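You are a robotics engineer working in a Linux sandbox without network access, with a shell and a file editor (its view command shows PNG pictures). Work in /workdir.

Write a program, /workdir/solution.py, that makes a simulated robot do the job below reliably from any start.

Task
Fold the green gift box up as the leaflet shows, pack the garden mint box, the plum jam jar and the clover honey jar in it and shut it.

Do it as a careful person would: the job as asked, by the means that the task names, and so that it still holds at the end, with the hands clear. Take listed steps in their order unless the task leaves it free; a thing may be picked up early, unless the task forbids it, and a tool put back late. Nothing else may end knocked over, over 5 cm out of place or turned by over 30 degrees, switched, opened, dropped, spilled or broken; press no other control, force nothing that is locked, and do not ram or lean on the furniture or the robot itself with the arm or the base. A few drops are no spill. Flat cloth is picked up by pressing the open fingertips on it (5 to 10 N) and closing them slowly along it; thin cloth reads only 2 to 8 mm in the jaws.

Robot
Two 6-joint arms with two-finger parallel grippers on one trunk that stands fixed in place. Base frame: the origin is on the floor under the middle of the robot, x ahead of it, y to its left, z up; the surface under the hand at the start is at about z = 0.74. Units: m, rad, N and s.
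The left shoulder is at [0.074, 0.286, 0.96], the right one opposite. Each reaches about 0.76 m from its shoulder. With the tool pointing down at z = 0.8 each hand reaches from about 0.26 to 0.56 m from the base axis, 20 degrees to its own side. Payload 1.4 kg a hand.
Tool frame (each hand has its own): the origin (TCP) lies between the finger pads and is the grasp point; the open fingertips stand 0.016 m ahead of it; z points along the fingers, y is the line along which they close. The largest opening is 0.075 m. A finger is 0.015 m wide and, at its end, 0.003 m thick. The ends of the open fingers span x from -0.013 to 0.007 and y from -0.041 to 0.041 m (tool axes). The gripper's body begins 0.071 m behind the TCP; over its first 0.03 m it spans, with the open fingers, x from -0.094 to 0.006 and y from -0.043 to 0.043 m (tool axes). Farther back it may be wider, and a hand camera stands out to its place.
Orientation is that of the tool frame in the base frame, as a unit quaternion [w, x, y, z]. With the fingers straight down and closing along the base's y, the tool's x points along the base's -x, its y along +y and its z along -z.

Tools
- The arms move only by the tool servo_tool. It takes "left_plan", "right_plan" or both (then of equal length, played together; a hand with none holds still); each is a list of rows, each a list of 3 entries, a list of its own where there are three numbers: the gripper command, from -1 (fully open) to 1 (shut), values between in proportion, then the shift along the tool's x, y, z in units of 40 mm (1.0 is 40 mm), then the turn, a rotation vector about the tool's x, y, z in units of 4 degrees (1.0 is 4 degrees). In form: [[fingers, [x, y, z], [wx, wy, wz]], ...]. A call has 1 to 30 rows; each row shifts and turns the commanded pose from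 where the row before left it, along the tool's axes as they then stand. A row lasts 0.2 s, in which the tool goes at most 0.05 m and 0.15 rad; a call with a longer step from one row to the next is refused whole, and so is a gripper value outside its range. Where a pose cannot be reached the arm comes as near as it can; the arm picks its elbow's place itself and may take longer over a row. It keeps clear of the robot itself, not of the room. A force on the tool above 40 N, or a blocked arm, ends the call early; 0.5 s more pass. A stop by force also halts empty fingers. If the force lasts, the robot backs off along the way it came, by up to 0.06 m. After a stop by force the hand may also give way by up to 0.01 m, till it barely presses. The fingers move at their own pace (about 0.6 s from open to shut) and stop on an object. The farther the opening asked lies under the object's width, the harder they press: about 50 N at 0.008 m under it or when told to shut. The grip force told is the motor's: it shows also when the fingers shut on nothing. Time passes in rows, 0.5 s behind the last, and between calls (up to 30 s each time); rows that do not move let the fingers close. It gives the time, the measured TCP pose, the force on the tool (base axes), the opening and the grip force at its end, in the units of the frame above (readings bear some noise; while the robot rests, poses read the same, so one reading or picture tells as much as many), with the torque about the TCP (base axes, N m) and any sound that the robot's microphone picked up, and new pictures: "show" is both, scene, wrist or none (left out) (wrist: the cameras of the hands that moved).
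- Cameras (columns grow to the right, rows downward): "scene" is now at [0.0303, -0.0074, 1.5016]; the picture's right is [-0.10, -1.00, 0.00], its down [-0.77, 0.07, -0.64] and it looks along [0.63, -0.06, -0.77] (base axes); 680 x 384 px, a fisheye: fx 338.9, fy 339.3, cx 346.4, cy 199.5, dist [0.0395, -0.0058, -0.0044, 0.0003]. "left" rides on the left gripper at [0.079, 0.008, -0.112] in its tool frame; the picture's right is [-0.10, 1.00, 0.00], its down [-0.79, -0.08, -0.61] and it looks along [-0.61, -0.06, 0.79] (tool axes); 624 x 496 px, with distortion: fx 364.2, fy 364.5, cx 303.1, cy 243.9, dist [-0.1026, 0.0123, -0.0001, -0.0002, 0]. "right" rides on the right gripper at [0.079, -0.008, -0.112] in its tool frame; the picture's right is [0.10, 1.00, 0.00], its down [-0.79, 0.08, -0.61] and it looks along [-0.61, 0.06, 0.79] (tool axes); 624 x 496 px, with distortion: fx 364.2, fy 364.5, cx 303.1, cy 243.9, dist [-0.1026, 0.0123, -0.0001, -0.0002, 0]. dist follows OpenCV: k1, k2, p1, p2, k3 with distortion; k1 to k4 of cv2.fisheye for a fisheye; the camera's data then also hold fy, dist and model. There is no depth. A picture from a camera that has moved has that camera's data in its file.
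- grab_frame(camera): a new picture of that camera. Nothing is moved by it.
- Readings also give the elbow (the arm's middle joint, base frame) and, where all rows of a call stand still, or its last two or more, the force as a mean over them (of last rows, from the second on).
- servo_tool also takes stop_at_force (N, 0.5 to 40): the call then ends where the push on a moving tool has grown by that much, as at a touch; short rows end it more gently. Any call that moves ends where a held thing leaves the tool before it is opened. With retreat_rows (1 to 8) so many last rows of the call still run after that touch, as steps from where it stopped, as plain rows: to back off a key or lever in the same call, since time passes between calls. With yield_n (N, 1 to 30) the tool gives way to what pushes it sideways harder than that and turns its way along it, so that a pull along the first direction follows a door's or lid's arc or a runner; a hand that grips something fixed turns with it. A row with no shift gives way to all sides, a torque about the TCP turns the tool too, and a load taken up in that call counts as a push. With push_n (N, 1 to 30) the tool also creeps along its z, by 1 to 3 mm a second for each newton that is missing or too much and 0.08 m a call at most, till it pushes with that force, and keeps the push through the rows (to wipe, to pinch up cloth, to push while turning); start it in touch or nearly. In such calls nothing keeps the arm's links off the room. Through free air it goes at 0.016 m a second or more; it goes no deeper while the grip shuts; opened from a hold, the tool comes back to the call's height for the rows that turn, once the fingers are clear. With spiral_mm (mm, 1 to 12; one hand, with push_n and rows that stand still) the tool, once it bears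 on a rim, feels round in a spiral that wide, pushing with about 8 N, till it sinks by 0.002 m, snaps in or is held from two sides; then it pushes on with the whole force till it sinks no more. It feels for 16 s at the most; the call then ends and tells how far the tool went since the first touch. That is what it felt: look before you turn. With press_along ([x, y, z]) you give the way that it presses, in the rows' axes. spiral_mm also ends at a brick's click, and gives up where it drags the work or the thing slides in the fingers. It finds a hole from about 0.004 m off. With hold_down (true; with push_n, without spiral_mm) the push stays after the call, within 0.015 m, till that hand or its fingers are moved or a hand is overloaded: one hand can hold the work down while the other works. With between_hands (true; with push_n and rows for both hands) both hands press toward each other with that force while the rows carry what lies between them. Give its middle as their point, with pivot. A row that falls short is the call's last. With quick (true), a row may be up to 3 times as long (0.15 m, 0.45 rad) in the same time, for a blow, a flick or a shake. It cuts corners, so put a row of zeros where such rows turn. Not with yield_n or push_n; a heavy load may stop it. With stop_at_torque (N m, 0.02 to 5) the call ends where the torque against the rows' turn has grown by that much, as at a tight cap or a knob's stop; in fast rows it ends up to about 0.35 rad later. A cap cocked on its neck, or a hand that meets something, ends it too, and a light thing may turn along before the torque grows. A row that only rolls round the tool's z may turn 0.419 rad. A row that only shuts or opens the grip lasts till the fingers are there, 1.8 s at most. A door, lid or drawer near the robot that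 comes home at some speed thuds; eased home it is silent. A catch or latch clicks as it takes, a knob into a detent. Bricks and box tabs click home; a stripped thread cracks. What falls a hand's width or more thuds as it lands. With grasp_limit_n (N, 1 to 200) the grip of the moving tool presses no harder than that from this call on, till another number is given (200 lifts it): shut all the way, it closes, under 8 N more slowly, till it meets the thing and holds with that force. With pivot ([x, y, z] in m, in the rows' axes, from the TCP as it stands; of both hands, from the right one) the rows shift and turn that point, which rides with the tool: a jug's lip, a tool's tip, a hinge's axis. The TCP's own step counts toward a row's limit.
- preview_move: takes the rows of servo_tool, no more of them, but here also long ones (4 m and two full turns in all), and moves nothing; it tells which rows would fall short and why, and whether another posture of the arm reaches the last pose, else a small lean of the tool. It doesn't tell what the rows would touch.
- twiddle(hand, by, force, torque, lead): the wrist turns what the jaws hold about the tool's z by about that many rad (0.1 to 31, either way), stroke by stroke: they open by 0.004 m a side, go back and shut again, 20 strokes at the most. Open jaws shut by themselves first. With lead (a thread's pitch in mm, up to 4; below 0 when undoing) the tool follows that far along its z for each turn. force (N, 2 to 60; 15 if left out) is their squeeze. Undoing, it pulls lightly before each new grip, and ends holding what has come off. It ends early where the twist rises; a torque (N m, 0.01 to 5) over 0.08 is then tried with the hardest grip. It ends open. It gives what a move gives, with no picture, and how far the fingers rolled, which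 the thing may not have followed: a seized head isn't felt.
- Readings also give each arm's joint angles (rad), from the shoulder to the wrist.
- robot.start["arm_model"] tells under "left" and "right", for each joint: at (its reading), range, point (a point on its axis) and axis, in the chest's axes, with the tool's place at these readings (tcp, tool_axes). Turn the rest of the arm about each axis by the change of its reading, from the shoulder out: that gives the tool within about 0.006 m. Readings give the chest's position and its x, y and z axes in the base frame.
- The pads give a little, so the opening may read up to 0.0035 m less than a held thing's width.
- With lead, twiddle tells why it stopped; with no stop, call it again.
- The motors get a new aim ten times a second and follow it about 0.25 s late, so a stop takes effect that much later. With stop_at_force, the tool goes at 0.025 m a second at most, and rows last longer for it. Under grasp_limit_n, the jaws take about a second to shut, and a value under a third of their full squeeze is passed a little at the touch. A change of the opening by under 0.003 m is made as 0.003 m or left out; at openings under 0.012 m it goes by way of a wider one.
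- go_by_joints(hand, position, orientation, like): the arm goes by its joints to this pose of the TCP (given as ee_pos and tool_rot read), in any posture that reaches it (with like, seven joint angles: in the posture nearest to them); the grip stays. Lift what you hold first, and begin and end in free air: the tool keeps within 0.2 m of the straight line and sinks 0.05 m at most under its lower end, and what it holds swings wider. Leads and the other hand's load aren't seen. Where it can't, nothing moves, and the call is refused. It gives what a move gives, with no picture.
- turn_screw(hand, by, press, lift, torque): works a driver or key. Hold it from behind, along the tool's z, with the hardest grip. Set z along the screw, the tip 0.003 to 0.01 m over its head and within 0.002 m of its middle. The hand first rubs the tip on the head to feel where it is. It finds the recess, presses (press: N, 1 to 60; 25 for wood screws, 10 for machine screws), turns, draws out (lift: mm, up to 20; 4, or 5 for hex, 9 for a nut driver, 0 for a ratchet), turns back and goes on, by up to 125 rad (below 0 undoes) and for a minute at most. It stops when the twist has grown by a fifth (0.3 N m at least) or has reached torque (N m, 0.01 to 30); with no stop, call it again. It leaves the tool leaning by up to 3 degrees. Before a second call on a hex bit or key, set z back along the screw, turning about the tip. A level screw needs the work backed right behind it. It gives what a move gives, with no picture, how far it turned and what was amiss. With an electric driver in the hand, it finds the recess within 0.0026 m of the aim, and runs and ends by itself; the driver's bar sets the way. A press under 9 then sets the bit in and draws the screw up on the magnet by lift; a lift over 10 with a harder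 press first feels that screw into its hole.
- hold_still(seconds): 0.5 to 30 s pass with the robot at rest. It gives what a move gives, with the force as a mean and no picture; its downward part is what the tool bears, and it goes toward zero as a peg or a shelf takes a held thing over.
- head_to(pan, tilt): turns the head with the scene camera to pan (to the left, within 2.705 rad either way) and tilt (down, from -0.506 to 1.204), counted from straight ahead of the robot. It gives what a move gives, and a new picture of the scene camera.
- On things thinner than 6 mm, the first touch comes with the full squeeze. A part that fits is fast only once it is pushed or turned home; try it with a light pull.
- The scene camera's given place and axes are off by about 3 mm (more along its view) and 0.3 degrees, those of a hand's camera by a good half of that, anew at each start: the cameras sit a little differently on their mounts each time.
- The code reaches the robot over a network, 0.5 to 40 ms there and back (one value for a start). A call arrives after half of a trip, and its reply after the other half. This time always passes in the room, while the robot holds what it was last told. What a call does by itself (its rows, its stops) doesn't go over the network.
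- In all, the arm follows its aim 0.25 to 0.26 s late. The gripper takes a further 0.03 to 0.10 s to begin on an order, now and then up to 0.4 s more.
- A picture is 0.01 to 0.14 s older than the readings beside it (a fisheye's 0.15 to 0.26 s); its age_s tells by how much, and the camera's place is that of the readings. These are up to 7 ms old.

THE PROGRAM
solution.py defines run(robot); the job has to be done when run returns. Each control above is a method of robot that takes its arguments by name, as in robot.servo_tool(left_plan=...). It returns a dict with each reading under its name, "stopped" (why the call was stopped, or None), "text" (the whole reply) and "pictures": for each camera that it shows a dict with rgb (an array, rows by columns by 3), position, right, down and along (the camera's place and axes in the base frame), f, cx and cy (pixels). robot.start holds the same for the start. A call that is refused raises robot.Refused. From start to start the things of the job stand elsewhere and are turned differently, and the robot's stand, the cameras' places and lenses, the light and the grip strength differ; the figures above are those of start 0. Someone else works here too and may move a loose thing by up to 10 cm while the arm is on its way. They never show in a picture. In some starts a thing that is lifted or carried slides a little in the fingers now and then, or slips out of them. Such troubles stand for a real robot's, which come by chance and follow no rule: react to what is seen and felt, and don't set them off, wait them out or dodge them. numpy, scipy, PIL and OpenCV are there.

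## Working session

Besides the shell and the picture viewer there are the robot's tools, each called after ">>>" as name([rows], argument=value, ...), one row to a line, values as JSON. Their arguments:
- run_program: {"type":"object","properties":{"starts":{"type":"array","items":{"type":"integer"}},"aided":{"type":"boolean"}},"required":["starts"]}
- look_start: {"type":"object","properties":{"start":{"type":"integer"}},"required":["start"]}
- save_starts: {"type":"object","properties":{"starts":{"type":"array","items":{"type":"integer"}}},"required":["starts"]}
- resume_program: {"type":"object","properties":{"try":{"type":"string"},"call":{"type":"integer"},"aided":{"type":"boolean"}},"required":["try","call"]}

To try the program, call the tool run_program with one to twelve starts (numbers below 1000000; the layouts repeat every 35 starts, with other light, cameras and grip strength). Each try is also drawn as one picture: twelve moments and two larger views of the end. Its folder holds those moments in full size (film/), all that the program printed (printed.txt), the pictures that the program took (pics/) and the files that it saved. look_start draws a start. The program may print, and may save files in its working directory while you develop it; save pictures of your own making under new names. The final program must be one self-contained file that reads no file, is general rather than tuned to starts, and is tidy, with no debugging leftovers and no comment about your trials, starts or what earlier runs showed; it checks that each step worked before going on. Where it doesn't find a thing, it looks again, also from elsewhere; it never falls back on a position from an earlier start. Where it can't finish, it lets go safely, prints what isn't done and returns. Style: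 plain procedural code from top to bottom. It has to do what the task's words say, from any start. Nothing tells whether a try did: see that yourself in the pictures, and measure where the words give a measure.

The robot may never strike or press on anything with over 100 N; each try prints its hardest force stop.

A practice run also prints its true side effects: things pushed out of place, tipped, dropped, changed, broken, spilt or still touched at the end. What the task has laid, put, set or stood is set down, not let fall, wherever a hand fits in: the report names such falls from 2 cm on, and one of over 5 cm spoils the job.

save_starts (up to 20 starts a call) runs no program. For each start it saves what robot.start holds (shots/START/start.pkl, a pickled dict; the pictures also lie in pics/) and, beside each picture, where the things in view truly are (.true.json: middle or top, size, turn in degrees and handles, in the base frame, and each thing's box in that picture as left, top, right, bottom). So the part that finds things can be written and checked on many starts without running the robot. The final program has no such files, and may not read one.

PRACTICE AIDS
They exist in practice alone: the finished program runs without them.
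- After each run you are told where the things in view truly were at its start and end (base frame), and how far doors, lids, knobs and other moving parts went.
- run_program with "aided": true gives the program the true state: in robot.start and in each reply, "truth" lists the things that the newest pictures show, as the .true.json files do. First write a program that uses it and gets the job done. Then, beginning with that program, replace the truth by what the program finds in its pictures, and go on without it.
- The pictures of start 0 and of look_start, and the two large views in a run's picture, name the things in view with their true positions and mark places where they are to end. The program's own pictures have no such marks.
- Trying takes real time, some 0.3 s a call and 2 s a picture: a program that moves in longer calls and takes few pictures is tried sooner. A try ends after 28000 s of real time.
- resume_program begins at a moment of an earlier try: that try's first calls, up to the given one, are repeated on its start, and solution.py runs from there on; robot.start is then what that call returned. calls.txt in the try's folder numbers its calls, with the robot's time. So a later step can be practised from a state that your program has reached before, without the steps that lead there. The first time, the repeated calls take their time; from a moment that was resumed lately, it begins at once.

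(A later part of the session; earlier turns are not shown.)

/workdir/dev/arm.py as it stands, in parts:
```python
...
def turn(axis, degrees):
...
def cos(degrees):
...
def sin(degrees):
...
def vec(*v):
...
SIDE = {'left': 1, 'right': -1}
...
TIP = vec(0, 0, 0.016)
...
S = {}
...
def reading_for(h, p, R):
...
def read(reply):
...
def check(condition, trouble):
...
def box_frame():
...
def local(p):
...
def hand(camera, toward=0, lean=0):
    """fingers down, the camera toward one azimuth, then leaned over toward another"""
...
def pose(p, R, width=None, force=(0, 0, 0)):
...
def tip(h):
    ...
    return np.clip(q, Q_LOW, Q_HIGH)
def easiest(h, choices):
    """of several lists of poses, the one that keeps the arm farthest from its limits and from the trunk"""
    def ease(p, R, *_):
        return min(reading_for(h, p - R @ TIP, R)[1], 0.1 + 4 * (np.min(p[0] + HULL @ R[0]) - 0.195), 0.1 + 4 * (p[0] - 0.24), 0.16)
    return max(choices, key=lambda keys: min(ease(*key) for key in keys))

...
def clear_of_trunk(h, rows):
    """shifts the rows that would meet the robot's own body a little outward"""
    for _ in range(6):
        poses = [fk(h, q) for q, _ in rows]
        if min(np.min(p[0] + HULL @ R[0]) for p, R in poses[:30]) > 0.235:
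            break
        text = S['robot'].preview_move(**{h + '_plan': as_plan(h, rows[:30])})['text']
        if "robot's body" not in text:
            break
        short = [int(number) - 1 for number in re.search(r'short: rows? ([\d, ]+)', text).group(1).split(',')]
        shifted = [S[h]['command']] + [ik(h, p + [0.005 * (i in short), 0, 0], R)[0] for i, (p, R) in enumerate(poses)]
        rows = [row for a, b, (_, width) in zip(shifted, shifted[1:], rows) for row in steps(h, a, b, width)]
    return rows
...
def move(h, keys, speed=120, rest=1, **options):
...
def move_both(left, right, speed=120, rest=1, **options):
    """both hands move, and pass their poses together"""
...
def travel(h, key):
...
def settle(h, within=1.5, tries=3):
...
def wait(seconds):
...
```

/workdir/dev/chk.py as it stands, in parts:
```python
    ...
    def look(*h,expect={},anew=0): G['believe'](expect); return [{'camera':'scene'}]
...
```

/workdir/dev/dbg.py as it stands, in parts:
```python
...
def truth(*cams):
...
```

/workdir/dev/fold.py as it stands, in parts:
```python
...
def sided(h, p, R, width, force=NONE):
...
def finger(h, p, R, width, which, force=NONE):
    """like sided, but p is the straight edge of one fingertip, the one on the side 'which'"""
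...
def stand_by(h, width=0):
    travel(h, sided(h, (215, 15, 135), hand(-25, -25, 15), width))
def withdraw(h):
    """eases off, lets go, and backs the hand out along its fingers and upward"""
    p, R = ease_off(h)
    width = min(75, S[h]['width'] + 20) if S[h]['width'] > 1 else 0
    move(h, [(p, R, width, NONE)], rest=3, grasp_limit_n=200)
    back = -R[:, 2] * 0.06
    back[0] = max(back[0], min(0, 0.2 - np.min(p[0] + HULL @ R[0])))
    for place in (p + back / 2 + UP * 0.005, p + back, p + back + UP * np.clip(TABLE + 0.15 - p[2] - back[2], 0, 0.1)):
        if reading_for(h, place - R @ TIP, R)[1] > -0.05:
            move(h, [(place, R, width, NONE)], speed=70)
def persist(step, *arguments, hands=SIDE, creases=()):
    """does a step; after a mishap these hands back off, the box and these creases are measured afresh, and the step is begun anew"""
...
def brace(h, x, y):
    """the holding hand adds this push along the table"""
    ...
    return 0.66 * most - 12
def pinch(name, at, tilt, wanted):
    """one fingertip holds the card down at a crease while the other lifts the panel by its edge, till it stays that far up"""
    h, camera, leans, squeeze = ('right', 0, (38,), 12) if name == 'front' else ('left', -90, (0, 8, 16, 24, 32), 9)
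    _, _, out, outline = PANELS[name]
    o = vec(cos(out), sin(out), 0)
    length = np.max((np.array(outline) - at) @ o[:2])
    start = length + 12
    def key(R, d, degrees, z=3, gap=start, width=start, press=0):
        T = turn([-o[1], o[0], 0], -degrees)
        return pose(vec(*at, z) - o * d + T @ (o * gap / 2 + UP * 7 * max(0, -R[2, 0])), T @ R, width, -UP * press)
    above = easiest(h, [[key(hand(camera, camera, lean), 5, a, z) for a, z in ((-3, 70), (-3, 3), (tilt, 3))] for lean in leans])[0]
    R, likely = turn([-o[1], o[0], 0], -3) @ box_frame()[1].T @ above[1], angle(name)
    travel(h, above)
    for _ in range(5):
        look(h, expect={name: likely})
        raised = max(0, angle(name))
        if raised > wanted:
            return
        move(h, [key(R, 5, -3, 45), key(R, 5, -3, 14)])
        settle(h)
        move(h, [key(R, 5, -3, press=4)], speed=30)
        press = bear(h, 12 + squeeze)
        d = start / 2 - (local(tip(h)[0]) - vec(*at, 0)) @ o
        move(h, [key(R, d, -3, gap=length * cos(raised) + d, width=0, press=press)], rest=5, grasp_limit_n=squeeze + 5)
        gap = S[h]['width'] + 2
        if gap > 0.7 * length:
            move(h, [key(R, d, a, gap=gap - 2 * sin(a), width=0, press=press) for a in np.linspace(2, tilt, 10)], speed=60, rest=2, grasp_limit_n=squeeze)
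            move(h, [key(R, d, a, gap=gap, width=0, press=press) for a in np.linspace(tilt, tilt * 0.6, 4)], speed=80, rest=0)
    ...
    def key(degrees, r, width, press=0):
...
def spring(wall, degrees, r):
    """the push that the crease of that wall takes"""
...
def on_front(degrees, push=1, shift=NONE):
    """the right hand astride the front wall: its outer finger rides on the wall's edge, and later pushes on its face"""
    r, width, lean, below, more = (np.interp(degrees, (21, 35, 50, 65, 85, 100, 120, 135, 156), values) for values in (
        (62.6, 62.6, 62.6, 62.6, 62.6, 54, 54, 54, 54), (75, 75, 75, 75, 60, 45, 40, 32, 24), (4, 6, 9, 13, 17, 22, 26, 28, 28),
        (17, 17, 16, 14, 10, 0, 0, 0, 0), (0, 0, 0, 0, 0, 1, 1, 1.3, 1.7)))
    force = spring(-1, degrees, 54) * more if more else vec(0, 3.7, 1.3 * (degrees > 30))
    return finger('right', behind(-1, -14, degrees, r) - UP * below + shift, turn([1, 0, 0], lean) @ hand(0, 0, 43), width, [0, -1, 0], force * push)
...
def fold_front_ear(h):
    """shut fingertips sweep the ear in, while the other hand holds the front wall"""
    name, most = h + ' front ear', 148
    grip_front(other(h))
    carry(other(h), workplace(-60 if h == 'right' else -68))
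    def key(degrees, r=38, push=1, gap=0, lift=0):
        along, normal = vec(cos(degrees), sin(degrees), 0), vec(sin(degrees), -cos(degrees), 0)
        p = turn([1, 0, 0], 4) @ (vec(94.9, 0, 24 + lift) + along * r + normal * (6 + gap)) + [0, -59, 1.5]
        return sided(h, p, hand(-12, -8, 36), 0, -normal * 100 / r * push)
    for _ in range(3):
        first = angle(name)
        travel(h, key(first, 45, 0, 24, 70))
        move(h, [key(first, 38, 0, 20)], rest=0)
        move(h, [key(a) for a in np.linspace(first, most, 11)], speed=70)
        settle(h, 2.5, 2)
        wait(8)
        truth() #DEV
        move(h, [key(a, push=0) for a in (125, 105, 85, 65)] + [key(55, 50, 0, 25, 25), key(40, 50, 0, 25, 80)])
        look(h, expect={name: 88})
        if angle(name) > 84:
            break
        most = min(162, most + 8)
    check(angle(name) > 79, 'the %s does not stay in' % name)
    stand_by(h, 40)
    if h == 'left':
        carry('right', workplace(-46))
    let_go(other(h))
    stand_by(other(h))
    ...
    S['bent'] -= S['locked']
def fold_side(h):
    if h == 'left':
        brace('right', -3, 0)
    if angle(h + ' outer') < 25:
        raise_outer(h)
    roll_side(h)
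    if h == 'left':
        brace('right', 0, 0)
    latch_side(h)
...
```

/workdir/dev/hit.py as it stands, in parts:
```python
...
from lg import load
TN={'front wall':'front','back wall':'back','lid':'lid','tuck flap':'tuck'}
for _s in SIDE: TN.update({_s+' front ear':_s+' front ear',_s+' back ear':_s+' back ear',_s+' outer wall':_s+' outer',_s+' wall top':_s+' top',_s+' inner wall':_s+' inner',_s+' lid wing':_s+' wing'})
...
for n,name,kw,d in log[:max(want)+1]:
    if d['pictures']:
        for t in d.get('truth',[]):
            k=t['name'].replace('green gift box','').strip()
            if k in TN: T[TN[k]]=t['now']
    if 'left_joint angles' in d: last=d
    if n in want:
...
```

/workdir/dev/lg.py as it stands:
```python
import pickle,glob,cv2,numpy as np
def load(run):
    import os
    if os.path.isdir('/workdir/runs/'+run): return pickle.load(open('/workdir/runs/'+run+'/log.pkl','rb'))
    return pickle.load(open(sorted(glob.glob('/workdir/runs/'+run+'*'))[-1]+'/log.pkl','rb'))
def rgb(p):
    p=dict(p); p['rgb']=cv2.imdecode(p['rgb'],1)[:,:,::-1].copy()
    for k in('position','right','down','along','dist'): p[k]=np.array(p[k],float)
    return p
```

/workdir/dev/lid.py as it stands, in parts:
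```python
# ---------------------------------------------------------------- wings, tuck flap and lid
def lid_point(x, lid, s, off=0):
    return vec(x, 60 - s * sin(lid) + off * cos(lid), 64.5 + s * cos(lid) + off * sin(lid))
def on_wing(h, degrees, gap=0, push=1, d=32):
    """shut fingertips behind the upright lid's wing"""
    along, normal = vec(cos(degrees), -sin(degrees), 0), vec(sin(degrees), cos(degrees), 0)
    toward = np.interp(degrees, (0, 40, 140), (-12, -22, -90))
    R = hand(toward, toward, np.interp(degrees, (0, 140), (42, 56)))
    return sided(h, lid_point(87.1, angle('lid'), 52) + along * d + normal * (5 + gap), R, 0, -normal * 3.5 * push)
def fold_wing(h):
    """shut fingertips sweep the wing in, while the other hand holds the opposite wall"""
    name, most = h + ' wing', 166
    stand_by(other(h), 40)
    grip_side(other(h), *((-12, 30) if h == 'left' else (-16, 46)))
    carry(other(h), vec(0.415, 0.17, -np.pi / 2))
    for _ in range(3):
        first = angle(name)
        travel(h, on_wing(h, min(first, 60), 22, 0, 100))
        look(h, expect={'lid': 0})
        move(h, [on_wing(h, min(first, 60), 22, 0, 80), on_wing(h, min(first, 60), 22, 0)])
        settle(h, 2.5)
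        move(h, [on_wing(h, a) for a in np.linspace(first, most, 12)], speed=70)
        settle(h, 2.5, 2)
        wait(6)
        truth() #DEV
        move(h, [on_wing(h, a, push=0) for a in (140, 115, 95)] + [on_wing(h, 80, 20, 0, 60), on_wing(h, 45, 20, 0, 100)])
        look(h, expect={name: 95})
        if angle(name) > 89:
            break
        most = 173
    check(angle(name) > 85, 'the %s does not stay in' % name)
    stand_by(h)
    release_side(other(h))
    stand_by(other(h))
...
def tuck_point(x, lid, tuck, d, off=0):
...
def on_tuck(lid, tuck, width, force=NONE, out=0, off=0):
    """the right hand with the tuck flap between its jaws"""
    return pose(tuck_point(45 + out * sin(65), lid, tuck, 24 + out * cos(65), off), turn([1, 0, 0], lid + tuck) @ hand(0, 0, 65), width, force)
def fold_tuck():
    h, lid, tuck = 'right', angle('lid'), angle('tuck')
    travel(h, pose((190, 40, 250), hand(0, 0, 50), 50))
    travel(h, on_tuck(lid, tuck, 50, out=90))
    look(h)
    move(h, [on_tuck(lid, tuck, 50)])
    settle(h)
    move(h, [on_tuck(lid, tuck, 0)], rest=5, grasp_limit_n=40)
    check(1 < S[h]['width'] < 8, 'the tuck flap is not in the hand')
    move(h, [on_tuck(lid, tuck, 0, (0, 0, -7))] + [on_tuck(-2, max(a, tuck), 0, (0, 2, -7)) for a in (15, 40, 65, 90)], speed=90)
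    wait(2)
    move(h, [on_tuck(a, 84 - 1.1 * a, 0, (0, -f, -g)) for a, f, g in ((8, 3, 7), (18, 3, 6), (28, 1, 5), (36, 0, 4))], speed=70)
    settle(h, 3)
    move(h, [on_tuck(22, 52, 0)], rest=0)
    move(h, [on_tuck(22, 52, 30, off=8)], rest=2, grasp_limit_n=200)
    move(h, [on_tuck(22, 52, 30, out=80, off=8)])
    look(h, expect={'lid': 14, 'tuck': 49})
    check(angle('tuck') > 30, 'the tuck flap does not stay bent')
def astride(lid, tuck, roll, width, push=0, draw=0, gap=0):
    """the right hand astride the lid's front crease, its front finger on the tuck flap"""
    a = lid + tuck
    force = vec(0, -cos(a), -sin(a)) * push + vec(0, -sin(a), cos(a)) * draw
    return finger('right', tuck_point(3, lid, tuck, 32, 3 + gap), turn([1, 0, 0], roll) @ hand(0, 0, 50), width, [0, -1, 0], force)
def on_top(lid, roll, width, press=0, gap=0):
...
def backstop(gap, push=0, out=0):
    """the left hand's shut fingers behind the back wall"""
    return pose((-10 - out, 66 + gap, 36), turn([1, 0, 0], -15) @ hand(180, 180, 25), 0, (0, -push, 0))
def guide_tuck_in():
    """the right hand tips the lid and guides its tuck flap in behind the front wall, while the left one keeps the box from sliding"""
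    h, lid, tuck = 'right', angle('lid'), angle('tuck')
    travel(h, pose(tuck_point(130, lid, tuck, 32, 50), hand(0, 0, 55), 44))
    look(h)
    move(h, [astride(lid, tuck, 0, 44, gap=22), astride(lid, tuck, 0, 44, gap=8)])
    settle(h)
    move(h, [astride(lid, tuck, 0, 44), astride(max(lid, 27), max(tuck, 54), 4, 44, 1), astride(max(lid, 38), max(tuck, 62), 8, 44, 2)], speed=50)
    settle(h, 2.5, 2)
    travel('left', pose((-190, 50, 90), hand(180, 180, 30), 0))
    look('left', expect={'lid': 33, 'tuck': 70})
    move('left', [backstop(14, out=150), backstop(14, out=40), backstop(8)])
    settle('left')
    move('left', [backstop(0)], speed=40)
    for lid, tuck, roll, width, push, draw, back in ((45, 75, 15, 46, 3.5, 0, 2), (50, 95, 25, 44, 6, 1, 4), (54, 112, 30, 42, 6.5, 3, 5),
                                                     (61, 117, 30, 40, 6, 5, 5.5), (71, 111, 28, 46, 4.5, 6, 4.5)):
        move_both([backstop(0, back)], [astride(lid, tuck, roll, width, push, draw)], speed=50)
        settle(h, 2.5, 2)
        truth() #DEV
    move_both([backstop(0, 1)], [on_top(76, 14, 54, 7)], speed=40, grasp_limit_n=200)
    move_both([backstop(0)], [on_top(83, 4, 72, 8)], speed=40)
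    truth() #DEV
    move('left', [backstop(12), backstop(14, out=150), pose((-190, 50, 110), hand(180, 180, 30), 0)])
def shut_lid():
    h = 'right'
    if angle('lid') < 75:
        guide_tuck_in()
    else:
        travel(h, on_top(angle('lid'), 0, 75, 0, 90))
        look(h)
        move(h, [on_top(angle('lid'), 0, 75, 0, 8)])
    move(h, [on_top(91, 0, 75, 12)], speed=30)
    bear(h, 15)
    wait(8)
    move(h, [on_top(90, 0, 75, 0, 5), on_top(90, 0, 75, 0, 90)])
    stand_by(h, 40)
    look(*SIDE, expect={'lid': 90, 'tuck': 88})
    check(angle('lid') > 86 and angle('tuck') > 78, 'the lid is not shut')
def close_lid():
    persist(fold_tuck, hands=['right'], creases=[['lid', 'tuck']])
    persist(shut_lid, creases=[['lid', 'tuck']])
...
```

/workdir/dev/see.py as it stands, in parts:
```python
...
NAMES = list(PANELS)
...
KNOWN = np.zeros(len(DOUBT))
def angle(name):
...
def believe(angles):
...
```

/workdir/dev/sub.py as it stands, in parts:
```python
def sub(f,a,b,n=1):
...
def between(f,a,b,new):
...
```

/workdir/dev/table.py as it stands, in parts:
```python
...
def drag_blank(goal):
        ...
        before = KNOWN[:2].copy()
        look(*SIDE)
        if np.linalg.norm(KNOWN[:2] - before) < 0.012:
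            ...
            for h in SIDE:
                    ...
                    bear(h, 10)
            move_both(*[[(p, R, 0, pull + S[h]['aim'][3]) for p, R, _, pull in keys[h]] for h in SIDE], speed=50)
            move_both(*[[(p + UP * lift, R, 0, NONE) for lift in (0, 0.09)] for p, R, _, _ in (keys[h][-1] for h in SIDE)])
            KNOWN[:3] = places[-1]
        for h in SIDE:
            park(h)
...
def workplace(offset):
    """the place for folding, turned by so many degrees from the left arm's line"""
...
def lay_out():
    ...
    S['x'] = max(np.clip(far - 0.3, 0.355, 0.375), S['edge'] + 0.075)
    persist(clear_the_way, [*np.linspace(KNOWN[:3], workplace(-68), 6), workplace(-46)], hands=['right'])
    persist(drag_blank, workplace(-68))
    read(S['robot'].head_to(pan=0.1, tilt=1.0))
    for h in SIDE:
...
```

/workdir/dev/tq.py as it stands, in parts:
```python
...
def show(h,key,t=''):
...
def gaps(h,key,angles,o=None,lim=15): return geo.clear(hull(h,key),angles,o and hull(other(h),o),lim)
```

```bash
cd /workdir/dev && mkdir -p old/v7 && cp arm.py vis.py see.py table.py fold.py items.py lid.py main.py dbg.py old/v7/
cat > t11.py <<'E'
exec(open('/workdir/dev/tq.py').read())
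KNOWN[:3]=.415,.17,-np.pi/2
A={n:90 for n in NAMES[1:] if n not in('lid','tuck')}; A.update({'left wing':98,'right wing':98})
def ot(lid,tuck,w,lean,x,d,out=0): return pose(tuck_point(x+out*sin(lean),lid,tuck,d+out*cos(lean)),turn([1,0,0],lid+tuck)@hand(0,0,lean),w)
for lean,x,d in((65,45,24),(50,35,26),(45,35,26),(40,35,26),(45,25,28)):
    print('--',lean,x,d)
    for lid,tuck,w,out in((0,0,50,80),(0,0,0,0),(-2,90,0,0),(-5,116,0,0),(-10,116,0,0),(36,62,0,0),(22,62,30,70),(54,45,44,0),(54,45,44,60)):
        k=ot(lid,tuck,w,lean,x,d,out); g=gaps('right',k,dict(A,lid=lid,tuck=tuck),lim=8)
        show('right',k,'%d %d %d [%s]'%(lid,tuck,out,', '.join(s for s in g.split(', ') if not s.endswith(('/tuck 0','/tuck 1','/tuck 2')))))
E
python3 t11.py
```

```text
-- 65 45 24
0 0 80 [] m 0.59 [ 26.  33.  79.  25. -54. -40.] hull x 432 tip [475.  52. 977.]
0 0 0 [] m 0.68 [ 34.  42.  73.  15. -49. -32.] hull x 432 tip [475. 125. 943.]
-2 90 0 [f+/right wing 2] m 0.21 [ 45.  44. 122. -76. -20. -88.] hull x 296 tip [455. 125. 920.]
-5 116 0 [f+/right wing 0, f-/right wing 0] m -0.10 [  43.   60.  115.  -94.  -23. -106.] hull x 308 tip [463. 125. 910.]
-10 116 0 [f+/right wing 0, f-/right wing 0] m -0.02 [  43.   57.  115.  -89.  -23. -102.] hull x 314 tip [472. 125. 911.]
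36 62 0 [] m -0.16 [ 53.  52. 131. -97. -12. -97.] hull x 225 tip [384. 125. 894.]
22 62 70 [] m -0.02 [ 47.  34. 147. -89. -18. -85.] hull x 220 tip [379.  62. 916.]
54 45 0 [] m -0.29 [  57.   59.  132. -105.   -9.  -98.] hull x 200 tip [359. 125. 868.]
54 45 60 [] m -0.55 [  55.   61.  144. -119.  -10.  -97.] hull x 175 tip [334.  71. 864.]
-- 50 35 26
0 0 80 [] m 0.44 [ 32.  45.  44.  58. -40. -45.] hull x 432 tip [475.  74. 996.]
0 0 0 [] m 0.35 [ 38.  54.  41.  49. -37. -39.] hull x 432 tip [475. 135. 945.]
-2 90 0 [f+/right wing 5] m 0.26 [ 53.  45. 119. -73.   3. -88.] hull x 258 tip [453. 135. 920.]
-5 116 0 [f+/right wing 0, f-/right wing 0] m -0.16 [  51.   64.  110.  -97.   -1. -106.] hull x 272 tip [461. 135. 909.]
-10 116 0 [f+/right wing 0, f-/right wing 0] m -0.07 [  51.   61.  111.  -92.   -0. -102.] hull x 277 tip [470. 135. 910.]
36 62 0 [] m -0.14 [ 62.  55. 126. -96.  12. -97.] hull x 186 tip [382. 135. 893.]
22 62 70 [] m 0.08 [ 61.  33. 144. -83.  11. -85.] hull x 166 tip [362.  81. 918.]
54 45 0 [] m -0.26 [  65.   61.  125. -103.   15.  -98.] hull x 161 tip [357. 135. 868.]
54 45 60 [] m -0.50 [  68.   63.  138. -117.   18.  -99.] hull x 123 tip [319.  89. 862.]
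-- 45 35 26
0 0 80 [] m -0.02 [ 34.  59.  14.  78. -36. -46.] hull x 432 tip [ 475.   78. 1001.]
0 0 0 [] m -0.02 [ 39.  66.  14.  68. -33. -41.] hull x 432 tip [475. 135. 945.]
-2 90 0 [f+/right wing 7] m 0.28 [ 55.  46. 118. -72.  10. -88.] hull x 248 tip [453. 135. 920.]
-5 116 0 [f+/right wing 0, f-/right wing 1, plate/right wing 8] m -0.17 [  53.   66.  108.  -98.    6. -107.] hull x 263 tip [461. 135. 909.]
-10 116 0 [f+/right wing 0, f-/right wing 1, plate/right wing 8] m -0.08 [  53.   62.  109.  -92.    7. -103.] hull x 268 tip [470. 135. 910.]
36 62 0 [] m -0.13 [ 64.  56. 123. -95.  19. -98.] hull x 177 tip [382. 135. 893.]
22 62 70 [] m 0.12 [ 64.  33. 142. -81.  19. -84.] hull x 152 tip [357.  86. 918.]
54 45 0 [] m -0.25 [  68.   62.  123. -102.   22.  -99.] hull x 152 tip [357. 135. 868.]
54 45 60 [] m -0.48 [  72.   63.  135. -115.   26. -100.] hull x 110 tip [315.  93. 861.]
-- 40 35 26
0 0 80 [] m -0.50 [ 36.  59.  14.  81. -31. -47.] hull x 432 tip [ 475.   84. 1006.]
0 0 0 [] m -0.41 [ 40.  66.  14.  72. -29. -42.] hull x 432 tip [475. 135. 945.]
-2 90 0 [] m 0.31 [ 57.  46. 116. -70.  17. -88.] hull x 240 tip [453. 135. 920.]
-5 116 0 [f+/right wing 0, f-/right wing 5] m -0.18 [  55.   67.  105.  -98.   13. -108.] hull x 255 tip [461. 135. 909.]
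-10 116 0 [f+/right wing 0, f-/right wing 5] m -0.08 [  55.   63.  106.  -92.   13. -103.] hull x 260 tip [470. 135. 910.]
36 62 0 [] m -0.12 [ 66.  57. 121. -95.  26. -98.] hull x 169 tip [382. 135. 893.]
22 62 70 [] m 0.18 [ 68.  34. 139. -78.  27. -84.] hull x 140 tip [353.  90. 919.]
54 45 0 [] m -0.23 [  70.   63.  120. -101.   29. -100.] hull x 144 tip [357. 135. 868.]
54 45 60 [] m -0.45 [  75.   64.  131. -113.   34. -100.] hull x 99 tip [311.  96. 860.]
-- 45 25 28
0 0 80 [] m -0.14 [ 35.  59.  14.  77. -35. -45.] hull x 432 tip [ 475.   88. 1003.]
0 0 0 [] m -0.17 [ 40.  67.  14.  67. -33. -40.] hull x 432 tip [475. 145. 947.]
-2 90 0 [] m 0.30 [ 56.  46. 116. -71.  11. -88.] hull x 246 tip [451. 145. 920.]
-5 116 0 [f+/right wing 0, f-/right wing 8, plate/right wing 2] m -0.15 [  54.   66.  106.  -97.    7. -107.] hull x 261 tip [459. 145. 908.]
-10 116 0 [f+/right wing 0, f-/right wing 8, plate/right wing 2] m -0.05 [  54.   63.  107.  -91.    8. -103.] hull x 266 tip [468. 145. 909.]
36 62 0 [] m -0.10 [ 65.  57. 121. -94.  20. -98.] hull x 175 tip [380. 145. 893.]
22 62 70 [] m 0.15 [ 65.  34. 140. -79.  20. -84.] hull x 150 tip [355.  96. 919.]
54 45 0 [] m -0.22 [  69.   63.  121. -100.   23.  -99.] hull x 150 tip [355. 145. 867.]
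54 45 60 [] m -0.44 [  73.   63.  133. -113.   27. -100.] hull x 108 tip [313. 103. 861.]
```

```bash
cd /workdir/dev && cat > t12.py <<'E'
import sys,re
exec(open('/workdir/dev/tq.py').read())
from lg import load
for run in sys.argv[1:]:
  log=load(run); T={}; print(run)
  for n,name,kw,d in log:
    if 'left_joint angles' in d: last=d
    if d['pictures'] and d['at'].startswith(('guide_tuck_in','shut_lid')) and 'scene' in d['pictures']:
        for t in d.get('truth',[]):
            k=t['name'].replace('green gift box','').strip(); T[k]=t['now'] if 'now' in t else t
        KNOWN[:]=d['known']; read(last); p,R=tip('right'); Q=box_frame()[1]; p=local(p); R=Q.T@R; w=S['right']['width']
        f=p+R@[7,np.sign(-R[1,1])*w/2,0]; l,t=T.get('lid'),T.get('tuck flap'); a=l+t; c=tuck_point(0,l,t,0)
        print(n,'lid %.0f tuck %.0f'%(l,t),'d %.0f off %.0f'%((f-c)@vec(0,-sin(a),cos(a)),(f-c)@vec(0,cos(a),sin(a))),'w %.0f'%w,'boxdx %.0f'%((KNOWN[0]-T['']['centre'][0])*1000),'F',(S['right']['force']@Q).round(), 'edge',tuck_point(0,l,t,56)[1:].round())
E
python3 t12.py 082_start24 078_start30 077_start11 082_start22 | head -44
```

```text
082_start24
987 lid 16 tuck 49 d 60 off 24 w 44 boxdx 10 F [ 1. -3. -2.] edge [-21. 199.]
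995 lid 33 tuck 70 d 42 off 2 w 44 boxdx 9 F [-2.  2.  2.] edge [-57. 147.]
1004 lid 42 tuck 80 d 39 off 1 w 44 boxdx 6 F [ 0. -2.  2.] edge [-63. 121.]
1008 lid 48 tuck 99 d 40 off 1 w 44 boxdx 6 F [ 0. -3.  1.] edge [-55.  93.]
1012 lid 50 tuck 114 d 42 off 2 w 42 boxdx 6 F [ 2. -3.  3.] edge [-42.  85.]
1016 lid 58 tuck 115 d 40 off 1 w 41 boxdx 6 F [ 1. -2.  1.] edge [-44.  69.]
1020 lid 74 tuck 112 d 33 off 2 w 45 boxdx 6 F [-0. -1.  1.] edge [-45.  40.]
1023 lid 91 tuck 88 d 7 off 40 w 72 boxdx 6 F [ 2. -3.  5.] edge [-55.   6.]
1030 lid 91 tuck 88 d -69 off -49 w 40 boxdx 6 F [ 0. -3.  0.] edge [-55.   6.]
078_start30
878 lid 15 tuck 50 d 52 off 35 w 44 boxdx 6 F [ 1. -3. -1.] edge [-21. 198.]
886 lid 32 tuck 72 d 42 off 2 w 44 boxdx 5 F [-2.  1.  1.] edge [-55. 147.]
893 lid 40 tuck 85 d 39 off 3 w 44 boxdx 4 F [ 1. -2.  1.] edge [-60. 119.]
897 lid 43 tuck 106 d 43 off 5 w 44 boxdx 4 F [-3.  0.  1.] edge [-47. 100.]
901 lid 51 tuck 115 d 41 off 4 w 42 boxdx 4 F [ 1. -3.  1.] edge [-42.  83.]
906 lid 66 tuck 113 d 31 off -2 w 40 boxdx -0 F [-1. -3.  0.] edge [-46.  55.]
910 lid 77 tuck 103 d 28 off -1 w 46 boxdx -0 F [ 1. -2.  2.] edge [-51.  33.]
913 lid 91 tuck 88 d 5 off 36 w 72 boxdx 1 F [ 2. -2.  6.] edge [-55.   6.]
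921 lid 91 tuck 88 d -72 off -54 w 40 boxdx 1 F [ 2. -3. -1.] edge [-55.   6.]
077_start11
863 lid 32 tuck 70 d 45 off -1 w 44 boxdx 1 F [ 3. -4.  0.] edge [-55. 151.]
870 lid 39 tuck 81 d 41 off 1 w 44 boxdx 1 F [-2.  0.  2.] edge [-61. 125.]
875 lid 42 tuck 105 d 47 off 3 w 44 boxdx 1 F [ 3. -3.  2.] edge [-47. 103.]
880 lid 50 tuck 115 d 43 off 3 w 42 boxdx 1 F [ 0. -3.  2.] edge [-42.  85.]
885 lid 58 tuck 115 d 41 off 1 w 40 boxdx 0 F [ 5. -6.  5.] edge [-44.  70.]
890 lid 73 tuck 110 d 35 off 1 w 46 boxdx -2 F [-3. -0.  0.] edge [-47.  42.]
893 lid 91 tuck 88 d 13 off 26 w 53 boxdx -2 F [ 2. -2.  4.] edge [-55.   6.]
898 lid 91 tuck 88 d 13 off 25 w 73 boxdx -2 F [ 0. -1. 15.] edge [-55.   6.]
904 lid 91 tuck 88 d -68 off -48 w 40 boxdx -2 F [ 1.  1. -2.] edge [-55.   6.]
082_start22
1279 lid 15 tuck 48 d 42 off 41 w 44 boxdx 6 F [ 1. -3. -1.] edge [-20. 200.]
1288 lid 33 tuck 68 d 40 off 0 w 44 boxdx 6 F [-2.  0.  2.] edge [-57. 149.]
1296 lid 49 tuck 66 d 23 off 2 w 44 boxdx 6 F [-2.  1.  2.] edge [-77. 116.]
1300 lid 61 tuck 48 d 4 off -6 w 44 boxdx 16 F [ 1.  1. -0.] edge [-93. 102.]
1304 lid 64 tuck 48 d -4 off -15 w 41 boxdx 18 F [-2.  3. -0.] edge [-95.  94.]
1308 lid 78 tuck 48 d -9 off -14 w 41 boxdx 18 F [-1.  3.  0.] edge [-97.  56.]
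1312 lid 86 tuck 44 d -9 off -12 w 45 boxdx 19 F [ 5. -2.  6.] edge [-97.  36.]
1315 lid 87 tuck 43 d 35 off 16 w 72 boxdx 18 F [ 2. -1.  6.] edge [-97.  36.]
1322 lid 54 tuck 43 d -24 off 2 w 40 boxdx 18 F [ 2. -4. -1.] edge [-88. 124.]
1341 lid 54 tuck 43 d 49 off 51 w 44 boxdx 4 F [-1.  2.  1.] edge [-88. 124.]
1350 lid 58 tuck 43 d 23 off 2 w 44 boxdx 6 F [-2.  2.  0.] edge [-92. 114.]
1359 lid 56 tuck 43 d 15 off 3 w 47 boxdx 5 F [-1.  1.  0.] edge [-90. 119.]
1363 lid 65 tuck 43 d -1 off -2 w 44 boxdx 8 F [-2.  2.  0.] edge [-97.  96.]
```

```bash
cd /workdir/dev && grep -nE "drag_blank" /workdir/runs/082_start1/out.txt | grep -vE "drag_blank:(2[0-9]|19) .*,.*," | sed -E 's/  */ /g; s/\[ /[/g; s/ \]/]/g; s/\. / /g; s/\.\]/]/g' | cut -c1-110 | sed -n 1,42p
```

```text
9:L #57 drag_blank:6 318 126 -52 err 1 -4 0 191/0 | 
11: m #66 drag_blank:26 l [-124.3 177.6 18.2] err [-3 -3 1] F [-1 0 1] w 0.0 35.7
12: m #66 drag_blank:26 r [118.6 -40.4 16.5] err [-1 -1 -0] F [-0 0 1] w 0.0 39.1
13: m #68 drag_blank:27 l [-125.9 174.1 5.3] err [-5 -6 -0] F [-0 -0 8] w 0.0 35.3
14: m #68 drag_blank:27 r [119.5 -43.3 4] err [0 -4 -1] F [0 0 7] w 0.0 38.9
15: m #70 drag_blank:30 l [-126.2 174.2 5.3] err [-5 -6 -0] F [-1 -0 10] w 0.0 35.3
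16: m #70 drag_blank:30 bear 12 l [-126.2 174.2 5.3] err [-5 -6 -0] F [-1 -0 10] w 0.0 35.3
17: m #71 drag_blank:30 r [119.8 -43 4] err [1 -3 -1] F [-0 1 9] w 0.0 39.6
18: m #71 drag_blank:30 bear 13 r [119.8 -43 4] err [1 -3 -1] F [-0 1 9] w 0.0 39.6
19: m #74 drag_blank:31 l [-76 215.2 1.4] err [-78 -53 -4] F [-11 -7 23] w 0.0 34.9
20: m #74 drag_blank:31 r [79.8 -59.1 3] err [20 -7 -2] F [8 -2 14] w 0.0 39.7
21: m #76 drag_blank:32 l [-5.3 273.1 95.8] err [-7 5 0] F [-1 0 -1] w 0.0 35.5
22: m #76 drag_blank:32 r [69.9 -50.6 94.7] err [10 2 0] F [-1 0 -2] w 0.0 39.8
23:L #81 drag_blank:6 335 145 -72 err 2 -3 1 220/0 | 
25: m #90 drag_blank:26 l [-121.7 37.9 15] err [-1 -2 -0] F [0 -0 1] w 0.0 39.8
26: m #90 drag_blank:26 r [122.5 -20.9 14.7] err [3 -1 -2] F [0 1 2] w 0.0 40.0
27: m #92 drag_blank:27 l [-121.6 36.2 3.4] err [-1 -4 0] F [0 1 8] w 0.0 39.6
28: m #92 drag_blank:27 r [121.9 -23.6 4.3] err [2 -4 -1] F [1 0 6] w 0.0 39.0
29: m #92 drag_blank:30 bear 10 l [-121.6 36.2 3.4] err [-1 -4 0] F [0 1 8] w 0.0 39.6
30: m #94 drag_blank:30 r [122.6 -24.1 3.2] err [3 -4 -2] F [0 -0 10] w 0.0 39.1
31: m #94 drag_blank:30 bear 14 r [122.6 -24.1 3.2] err [3 -4 -2] F [0 -0 10] w 0.0 39.1
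32: m #96 drag_blank:31 l [-123.8 80.1 3.2] err [-5 -24 0] F [-0 -6 9] w 0.0 39.4
33: m #96 drag_blank:31 r [99.2 -32.8 2.6] err [11 -1 -2] F [7 -1 13] w 0.0 39.0
34: m #98 drag_blank:32 l [-116.5 103.1 93.9] err [2 -1 1] F [1 -1 -1] w 0.0 39.2
35: m #98 drag_blank:32 r [97.4 -27.3 95.4] err [9 5 0] F [-0 -0 -2] w 0.0 39.4
36:L #103 drag_blank:6 346 161 -82 err 2 -3 0 225/0 | 
38: m #111 drag_blank:26 l [-121.5 17.1 15] err [-0 -3 0] F [1 -0 1] w 0.0 39.4
39: m #111 drag_blank:26 r [123.9 -21.8 14] err [5 -2 -3] F [-1 0 1] w 0.0 38.3
40: m #113 drag_blank:27 l [-121.3 15.4 3.4] err [-0 -4 0] F [1 1 6] w 0.0 39.3
41: m #113 drag_blank:27 r [123.1 -23.1 4.4] err [4 -3 -0] F [-1 0 6] w 0.0 38.5
42: m #114 drag_blank:30 l [-121.3 15.4 3.4] err [-0 -4 0] F [1 1 9] w 0.0 39.3
43: m #114 drag_blank:30 bear 14 l [-121.3 15.4 3.4] err [-0 -4 0] F [1 1 9] w 0.0 39.3
44: m #116 drag_blank:30 r [122.6 -23.8 3.6] err [4 -4 -1] F [1 -0 9] w 0.0 39.2
45: m #116 drag_blank:30 bear 13 r [122.6 -23.8 3.6] err [4 -4 -1] F [1 -0 9] w 0.0 39.2
46: m #118 drag_blank:31 l [-122.8 20.1 3.7] err [1 -30 1] F [1 -6 11] w 0.0 39.4
47: m #118 drag_blank:31 r [118.1 -28.4 3.5] err [12 1 -1] F [6 3 11] w 0.0 39.3
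48: m #120 drag_blank:32 l [-118.4 49.1 92.9] err [5 -1 -0] F [-1 -0 -2] w 0.0 39.7
49: m #120 drag_blank:32 r [112.6 -22.9 96.4] err [6 7 2] F [1 0 -2] w 0.0 38.5
50:L #125 drag_blank:6 347 163 -83 err 2 -3 0 221/0 | 
52: m #134 drag_blank:26 l [-121.1 -5.6 12.8] err [-0 -5 -2] F [1 1 1] w 0.0 39.1
53: m #134 drag_blank:26 r [122.5 1.8 17] err [3 2 -0] F [0 -0 1] w 0.0 34.9
54: m #136 drag_blank:27 l [-121.2 -2.7 3.7] err [-0 -2 1] F [0 -1 7] w 0.0 39.2
```

```bash
cd /workdir/dev && cat sub.py && cat > ed.py <<'E'
from sub import *
# drag: make up the lag
sub('table.py',"""keys[h]] for h in SIDE], speed=50)
""","""keys[h]] for h in SIDE], speed=50)
            for h in 2 * list(SIDE):
                settle(h, 6, 1)
""")
sub('table.py',"""    persist(clear_the_way, [*np.linspace(KNOWN[:3], workplace(-68), 6), workplace(-46)], hands=['right'])
    persist(drag_blank, workplace(-68))
""","""    goal = workplace(-71) - [0, 0.02, 0]
    persist(clear_the_way, [*np.linspace(KNOWN[:3], goal, 6), workplace(-60), workplace(-46)], hands=['right'])
    persist(drag_blank, goal)
""")
sub('arm.py',"""def easiest(h, choices):""","""def margin_at(h, key):
    return reading_for(h, key[0] - key[1] @ TIP, key[1])[1]
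def easiest(h, choices):""")
sub('arm.py',"return min(reading_for(h, p - R @ TIP, R)[1], 0.1","return min(margin_at(h, (p, R)), 0.1")
sub('fold.py',"if reading_for(h, place - R @ TIP, R)[1] > -0.05:","if margin_at(h, (place, R)) > -0.05:")
sub('fold.py',"""    travel(h, sided(h, (215, 15, 135), hand(-25, -25, 15), width))
""","""    keys = [sided(h, p, hand(-25, -25, lean), width) for p in ((215, 15, 135), (215, -40, 135), (215, 70, 135)) for lean in (15, 35)]
    travel(h, max(keys, key=lambda key: min(0, margin_at(h, key))))
""")
# pinch: shorter strokes where the arm is stretched
sub('fold.py',"def pinch(name, at, tilt, wanted):","def pinch(name, at, most, wanted):")
sub('fold.py',"for a, z in ((-3, 70), (-3, 3), (tilt, 3))]","for a, z in ((-3, 70), (-3, 3), (most, 3))]")
sub('fold.py',"""    for _ in range(5):
        look(h, expect={name: likely})""","""    for _ in range(6):
        look(h, expect={name: likely})""")
sub('fold.py',"""            return
        move(h, [key(R, 5, -3, 45), key(R, 5, -3, 14)])""","""            return
        tilt = next((a for a in range(most, 38, -3) if margin_at(h, key(R, 5, a)) > 0.12), 38)
        move(h, [key(R, 5, -3, 45), key(R, 5, -3, 14)])""")
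sub('fold.py',"(62.6, 62.6, 62.6, 62.6, 62.6, 54, 54, 54, 54)","(62.6, 62.6, 62.6, 62.6, 62.6, 47, 47, 49, 50)")
sub('fold.py',"(17, 17, 16, 14, 10, 0, 0, 0, 0)","(17, 17, 18, 18, 17, 0, 0, 0, 0)")
sub('fold.py',"spring(-1, degrees, 54) * more if more else vec(0, 3.7, 1.3 * (degrees > 30))","spring(-1, degrees, 52) * more if more else vec(0, 3.7, 1.3 * (30 < degrees < 60))")
sub('fold.py',"""        if angle(name) > 84:
            break""","""        if angle(name) > 81:
            break""")
# wing out of the inner wall's way
between('lid.py',"def lid_point(","def fold_wing(","")
sub('fold.py',"def fold_side(h):","""def lid_point(x, lid, s, off=0):
    return vec(x, 60 - s * sin(lid) + off * cos(lid), 64.5 + s * cos(lid) + off * sin(lid))
def on_wing(h, degrees, gap=0, push=1, d=32, face=1):
    \"\"\"shut fingertips behind (face 1) or before (face -1) the upright lid's wing\"\"\"
    along, normal = vec(cos(degrees), -sin(degrees), 0), vec(sin(degrees), cos(degrees), 0) * face
    toward = np.interp(degrees, (0, 40, 140), (-12, -22, -90))
    R = hand(toward, toward, np.interp(degrees, (0, 140), (42, 56)))
    return sided(h, lid_point(87.1, angle('lid'), 52) + along * d + normal * (5 + gap), R, 0, -normal * 3.5 * push)
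def bend_wing_back():
    \"\"\"the left wing is pushed back, out of the way of the rising inner wall\"\"\"
    h, name = 'left', 'left wing'
    for most in (-24, -34, -44):
        first = angle(name)
        if first < -2:
            return
        travel(h, on_wing(h, first, 22, 0, 90, -1))
        move(h, [on_wing(h, first, 18, 0, 34, -1)])
        settle(h, 2.5)
        move(h, [on_wing(h, a, 0, 1, 34, -1) for a in np.linspace(first, most, 4)], speed=50, rest=8)
        truth() #DEV
        move(h, [on_wing(h, 0, 15, 0, d, -1) for d in (34, 90)])
        look(h, expect={'lid': 0, name: -6})
    check(angle(name) < 2, 'the left wing stays in the way')
def fold_side(h):""")
sub('fold.py',"""        brace('right', -3, 0)
""","""        bend_wing_back()
        brace('right', -3, 0)
""")
between('lid.py',"def fold_tuck():","def astride(",'''def above_tuck(tuck, push=0, gap=0):
    """the left hand's shut fingertips on the outside of the upright lid's tuck flap"""
    return finger('left', tuck_point(35, -2, tuck, 42, 2 + gap), hand(-90, -90, 30), 0, [1, 0, 0], vec(0, 0.2 - cos(tuck), -sin(tuck)) * push)
def fold_tuck():
    """the right hand bends the tuck flap level, and the left one pushes it on till it stays well bent"""
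    h, lid, tuck = 'right', angle('lid'), angle('tuck')
    travel(h, pose((190, 40, 250), hand(0, 0, 50), 50))
    travel(h, on_tuck(lid, tuck, 50, out=90))
    look(h)
    move(h, [on_tuck(lid, tuck, 50)])
    settle(h)
    move(h, [on_tuck(lid, tuck, 0)], rest=5, grasp_limit_n=40)
    check(1 < S[h]['width'] < 8, 'the tuck flap is not in the hand')
    move(h, [on_tuck(lid, tuck, 0, (0, 0, -7))] + [on_tuck(-2, max(a, tuck), 0, (0, 2, -7)) for a in (15, 40, 65, 92)], speed=90)
    travel('left', pose((-170, 0, 230), hand(-90, -90, 30), 0))
    look(expect={'lid': 0, 'tuck': 88})
    move('left', [above_tuck(90, gap=45), above_tuck(90, gap=12)])
    settle('left', 2.5)
    move('left', [above_tuck(90, 4)], speed=40)
    truth() #DEV
    move(h, [on_tuck(-2, 92, 16, off=6)], rest=2, grasp_limit_n=200)
    move(h, [on_tuck(-2, 92, 16, out=out, off=6) for out in (45, 90)], speed=70)
    truth() #DEV
    move('left', [above_tuck(a, 5) for a in (100, 108, 116)], speed=40)
    settle('left', 3, 2)
    wait(2)
    truth() #DEV
    move('left', [above_tuck(a, gap=gap) for a, gap in ((95, 0), (70, 5), (60, 30))] + [pose((-170, 0, 230), hand(-90, -90, 30), 0)])
    stand_by('left')
    look(*SIDE, expect={'lid': 2, 'tuck': 60})
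    check(angle('tuck') > 40, 'the tuck flap does not stay bent')
''')
sub('lid.py',"def astride(lid, tuck, roll, width, push=0, draw=0, gap=0):","def astride(lid, tuck, roll, width, push=0, draw=0, gap=0, d=38):")
sub('lid.py',"tuck_point(3, lid, tuck, 32, 3 + gap)","tuck_point(3, lid, tuck, d, 3 + gap)")
between('lid.py',"    move(h, [astride(lid, tuck, 0, 44, gap=22)","    move_both([backstop(0, 1)]",'''    move(h, [astride(lid, tuck, 0, 50, gap=22), astride(lid, tuck, 0, 50, gap=8)])
    settle(h)
    move(h, [astride(max(lid, a), max(tuck, b), roll, 50, push) for a, b, roll, push in ((0, 0, 0, 0), (20, 68, 4, 1), (34, 75, 8, 2))], speed=50)
    settle(h, 2.5, 2)
    travel('left', pose((-190, 50, 90), hand(180, 180, 30), 0))
    look('left')
    move('left', [backstop(14, out=150), backstop(14, out=40), backstop(8)])
    settle('left')
    move('left', [backstop(0)], speed=40)
    for a, b, roll, width, push, draw, back, d in ((42, 83, 15, 50, 3, 0, 1, 38), (48, 98, 25, 48, 5, 0, 3, 37), (53, 112, 30, 44, 6, 2, 4.5, 34),
                                                   (61, 115, 30, 40, 6, 5, 5.5, 32), (71, 111, 28, 46, 4.5, 6, 4.5, 32)):
        move_both([backstop(0, back)], [astride(max(a, lid + 2), b, roll, width, push, draw, d=d)], speed=50)
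''' + '''        settle(h, 2.5, 2)
        truth() #DEV
''')
sub('lid.py',"""    look('left')
    move('left', [backstop(14""","""    look('left', expect={'lid': max(lid, 32), 'tuck': 77})
    move('left', [backstop(14""")
sub('lid.py',"""    look(*SIDE, expect={'lid': 90, 'tuck': 88})
""","""    believe({'lid': 90, 'tuck': 88})
    look(*SIDE, anew=[['lid', 'tuck']])
""")
sub('lid.py',"persist(fold_tuck, hands=['right'], creases","persist(fold_tuck, creases")
E
python3 ed.py && ./mk tidy && python3 chk.py 5 30 f | tail -45 | cut -c1-200; python3 t10.py 082_start24 lid+tuck 1030 2>&1 | tail -3; cat t10.py
```

```text
def sub(f,a,b,n=1):
    s=open(f).read(); assert s.count(a)>=1,(f,a); open(f,'w').write(s.replace(a,b) if n==0 else s.replace(a,b,n))
def between(f,a,b,new):
    s=open(f).read(); i=s.index(a); j=s.index(b,i+1) if b else len(s); open(f,'w').write(s[:i]+new+s[j:])
RuntimeError: a place is out of the right arm's reach
5 ["RuntimeError: a place is out of the right arm's reach"]
5 sim time, calls [773. 393.]
RuntimeError: a place is out of the right arm's reach
30 ["RuntimeError: a place is out of the right arm's reach"]
30 sim time, calls [781. 393.]
fold_back_ear:14<fold_back_ears:2 l.plate/table 8@30, l.plate/base 7@30
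pinch:12<raise_front:3 r.f+/BODY 187@5, r.plate/BODY 189@5
raise_front:15<fold_front:1 hands 20@30
brace:3<raise_front:19 hands 20@30
grip_wing:12<raise_back:6 l.plate/table 3@5
hold_lid:2<raise_back:23 l.plate/left wing 9@5
roll_side:10<fold_side:6 r.plate/right inner 3@30, l.plate/left inner 3@5
hold_lid:2<roll_side:14 l.plate/left wing 9@5
roll_side:16<fold_side:6 r.plate/right inner 1@30, l.plate/left inner 1@5
release_lid:1<fold_back_and_right:8 l.plate/left wing 10@5
take_to_box:6<pack:5 r.f-/clove 5@5, r.f+/clove 5@30
take_to_box:9<pack:5 r.f-/clove 5@5, r.f+/clove 5@30
fold_tuck:18<close_lid:1 r.q4 0@5
guide_tuck_in:3<shut_lid:3 r.f+/right wing 4@5, r.f-/lid 8@5, r.f-/right wing 7@5, r.f+/lid 4@5
stand_by:2<fold_front_ear:27 r.far 29@30
stand_by:2<raise_back:22 r.far 29@30
stand_by:2<fold_back_and_right:7 r.far 29@30
start24 1030 2s 193/6 [10.  4.] 0 lid 70(91) left wing 102(95) tuck -3(88)
# t10.py RUN n... : the wide look on logged pictures (n = last picture call of the look)
import sys,time
args=sys.argv[1:]; __name__='m'; exec(open('dr.py').read())
TN={'front wall':'front','back wall':'back','lid':'lid','tuck flap':'tuck'}
for _s in SIDE: TN.update({_s+' front ear':_s+' front ear',_s+' back ear':_s+' back ear',_s+' outer wall':_s+' outer',_s+' wall top':_s+' top',_s+' inner wall':_s+' inner',_s+' lid wing':_s+' wing'})
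for a in args:
    if not a[0].isdigit(): groups=[[k.replace('-',' ') for k in g.split('+')] for g in a.split(',')]; continue
    if '_' in a: log=start(a); run=a; continue
    n=int(a); m=n
    while log[m][2].get('camera')!='scene': m-=1
    T={}
    for e in log[:n+1]:
        if e[3]['pictures']:
          for t in e[3].get('truth',[]):
            k=t['name'].replace('green gift box','').strip()
            if k in TN: T[TN[k]]=t['now']
            elif not k: box=t
    KNOWN[:]=log[m][3]['known']; pics={e[2]['camera']:rgb(e[3]['pictures'][e[2]['camera']]) for e in log[m:n+1]}
    snap=lambda c:as_view(c,pics[c])
    S['locked']={h+' '+p for h in SIDE if angle(h+' top')>80 for p in('outer','top','inner','front ear','back ear')}; S['bent']={k for k in NAMES[1:] if abs(angle(k))>3}-S['locked']
    believe({h+' top':0 for h in SIDE if angle(h+' top')<80}); S['bent']-={'left top','right top'}
    t0=time.time()
    try: v=look(*list(pics)[1:],anew=groups); r=','.join('%d/%d'%(x['agree'],x['belied']) for x in v)
    except RuntimeError: r='FAIL'
    print(run[4:],n,'%.0fs'%(time.time()-t0),r,((KNOWN[:2]-box['centre'][:2])*1000).round(),round(np.degrees(KNOWN[2])-box['yaw']),' '.join('%s %.0f(%.0f)'%(k,angle(k),T[k]) for k in T if abs(angle(k)-T[k])>5))5 tray shift -0.05 to -0.28
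30 tray shift -0.12 to -0.26
```

```bash
cd /workdir/dev && cat > ed.py <<'E'
from sub import *
sub('lid.py',"""    move(h, [on_tuck(-2, 92, 16, out=out, off=6) for out in (45, 90)], speed=70)
""","""    move(h, [on_tuck(-2, 92, 16, out=30, off=6), on_tuck(-2, 86, 16, out=62), pose((190, 30, 210), hand(0, 0, 55), 40)], speed=70)
""")
sub('t10.py',"    snap=lambda","    if 'lid' in groups[0] and T.get('lid',0)>40: believe({'lid':90,'tuck':88})\n    snap=lambda")
E
python3 ed.py && ./mk tidy && python3 chk.py 5 f 2>&1| grep -E "Err|tuck|wing|shut|sim" | cut -c1-200; python3 t10.py lid+tuck 082_start24 1032 082_start22 1324 1387 078_start30 923 077_start11 906
```

```text
RuntimeError: a place is out of the right arm's reach
5 ["RuntimeError: a place is out of the right arm's reach"]
5 sim time, calls [774. 393.]
grip_wing:12<raise_back:6 l.plate/table 3@5
hold_lid:2<raise_back:23 l.plate/left wing 9@5
hold_lid:2<roll_side:14 l.plate/left wing 9@5
release_lid:1<fold_back_and_right:8 l.plate/left wing 10@5
start24 1032 5s 262/10,106/21,161/5 [9. 4.] -1 left wing 102(95)
start22 1324 5s 215/6,20/23,118/4 [5. 4.] 0 left top 90(84) left inner 90(95) left wing 106(98)
start22 1387 5s 203/4,36/16,124/5 [5. 5.] -1 left top 90(84) left inner 90(95) left wing 106(98)
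start30 923 5s 238/13,46/22,159/6 [5. 5.] 0 left wing 94(89) tuck 82(88)
start11 906 5s 246/10,34/23,163/6 [1. 3.] 0 
```

```bash
cd /workdir/dev && grep -A30 Traceback out.txt | grep -vE "^\s+\^|File" | tail -12 | cut -c1-200; grep "File" out.txt | tail -8; cat > t11.py <<'E'
exec(open('/workdir/dev/tq.py').read())
KNOWN[:3]=.415,.17,-np.pi/2
for k in (on_tuck(-2,92,0),on_tuck(-2,92,16,out=30,off=6),on_tuck(-2,86,16,out=62),pose((190, 30, 210), hand(0, 0, 55), 40)): show('right',k)
for k in (above_tuck(90,gap=45),above_tuck(90),above_tuck(116),above_tuck(60,gap=30),pose((-170, 0, 230), hand(-90, -90, 30), 0)): show('left',k)
E
python3 t11.py
```

```text
Traceback (most recent call last):
RuntimeError: a place is out of the right arm's reach
  File "<string>", line 777, in persist
  File "<string>", line 1428, in shut_lid
  File "<string>", line 1407, in guide_tuck_in
  File "<string>", line 1498, in wrapped
  File "<string>", line 223, in move
  File "<string>", line 206, in plan
  File "<string>", line 128, in target
  File "<string>", line 106, in check
 m 0.18 [ 45.  45. 122. -78. -20. -90.] hull x 297 tip [455. 125. 919.]
 m 0.12 [ 43.  41. 130. -81. -22. -90.] hull x 284 tip [442.  98. 925.]
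 m 0.14 [ 41.  35. 138. -80. -24. -86.] hull x 270 tip [429.  69. 924.]
 m 0.67 [ 22.  25.  89.  38. -49. -55.] hull x 402 tip [445. -20. 950.]
 m 0.74 [-16.   8.  97.  46.  -8. -14.] hull x 287 tip [445. 205. 971.]
 m 0.91 [-16.   9. 106.  36.  -8. -14.] hull x 286 tip [443. 205. 926.]
 m 0.98 [-16.  10. 109.  32.  -8. -14.] hull x 289 tip [446. 205. 907.]
 m 0.72 [-15.  13.  91.  47.  -7. -13.] hull x 309 tip [466. 205. 972.]
 m 0.76 [  8.  -1. 107.  44.   4.   7.] hull x 258 tip [415. 340. 970.]
```

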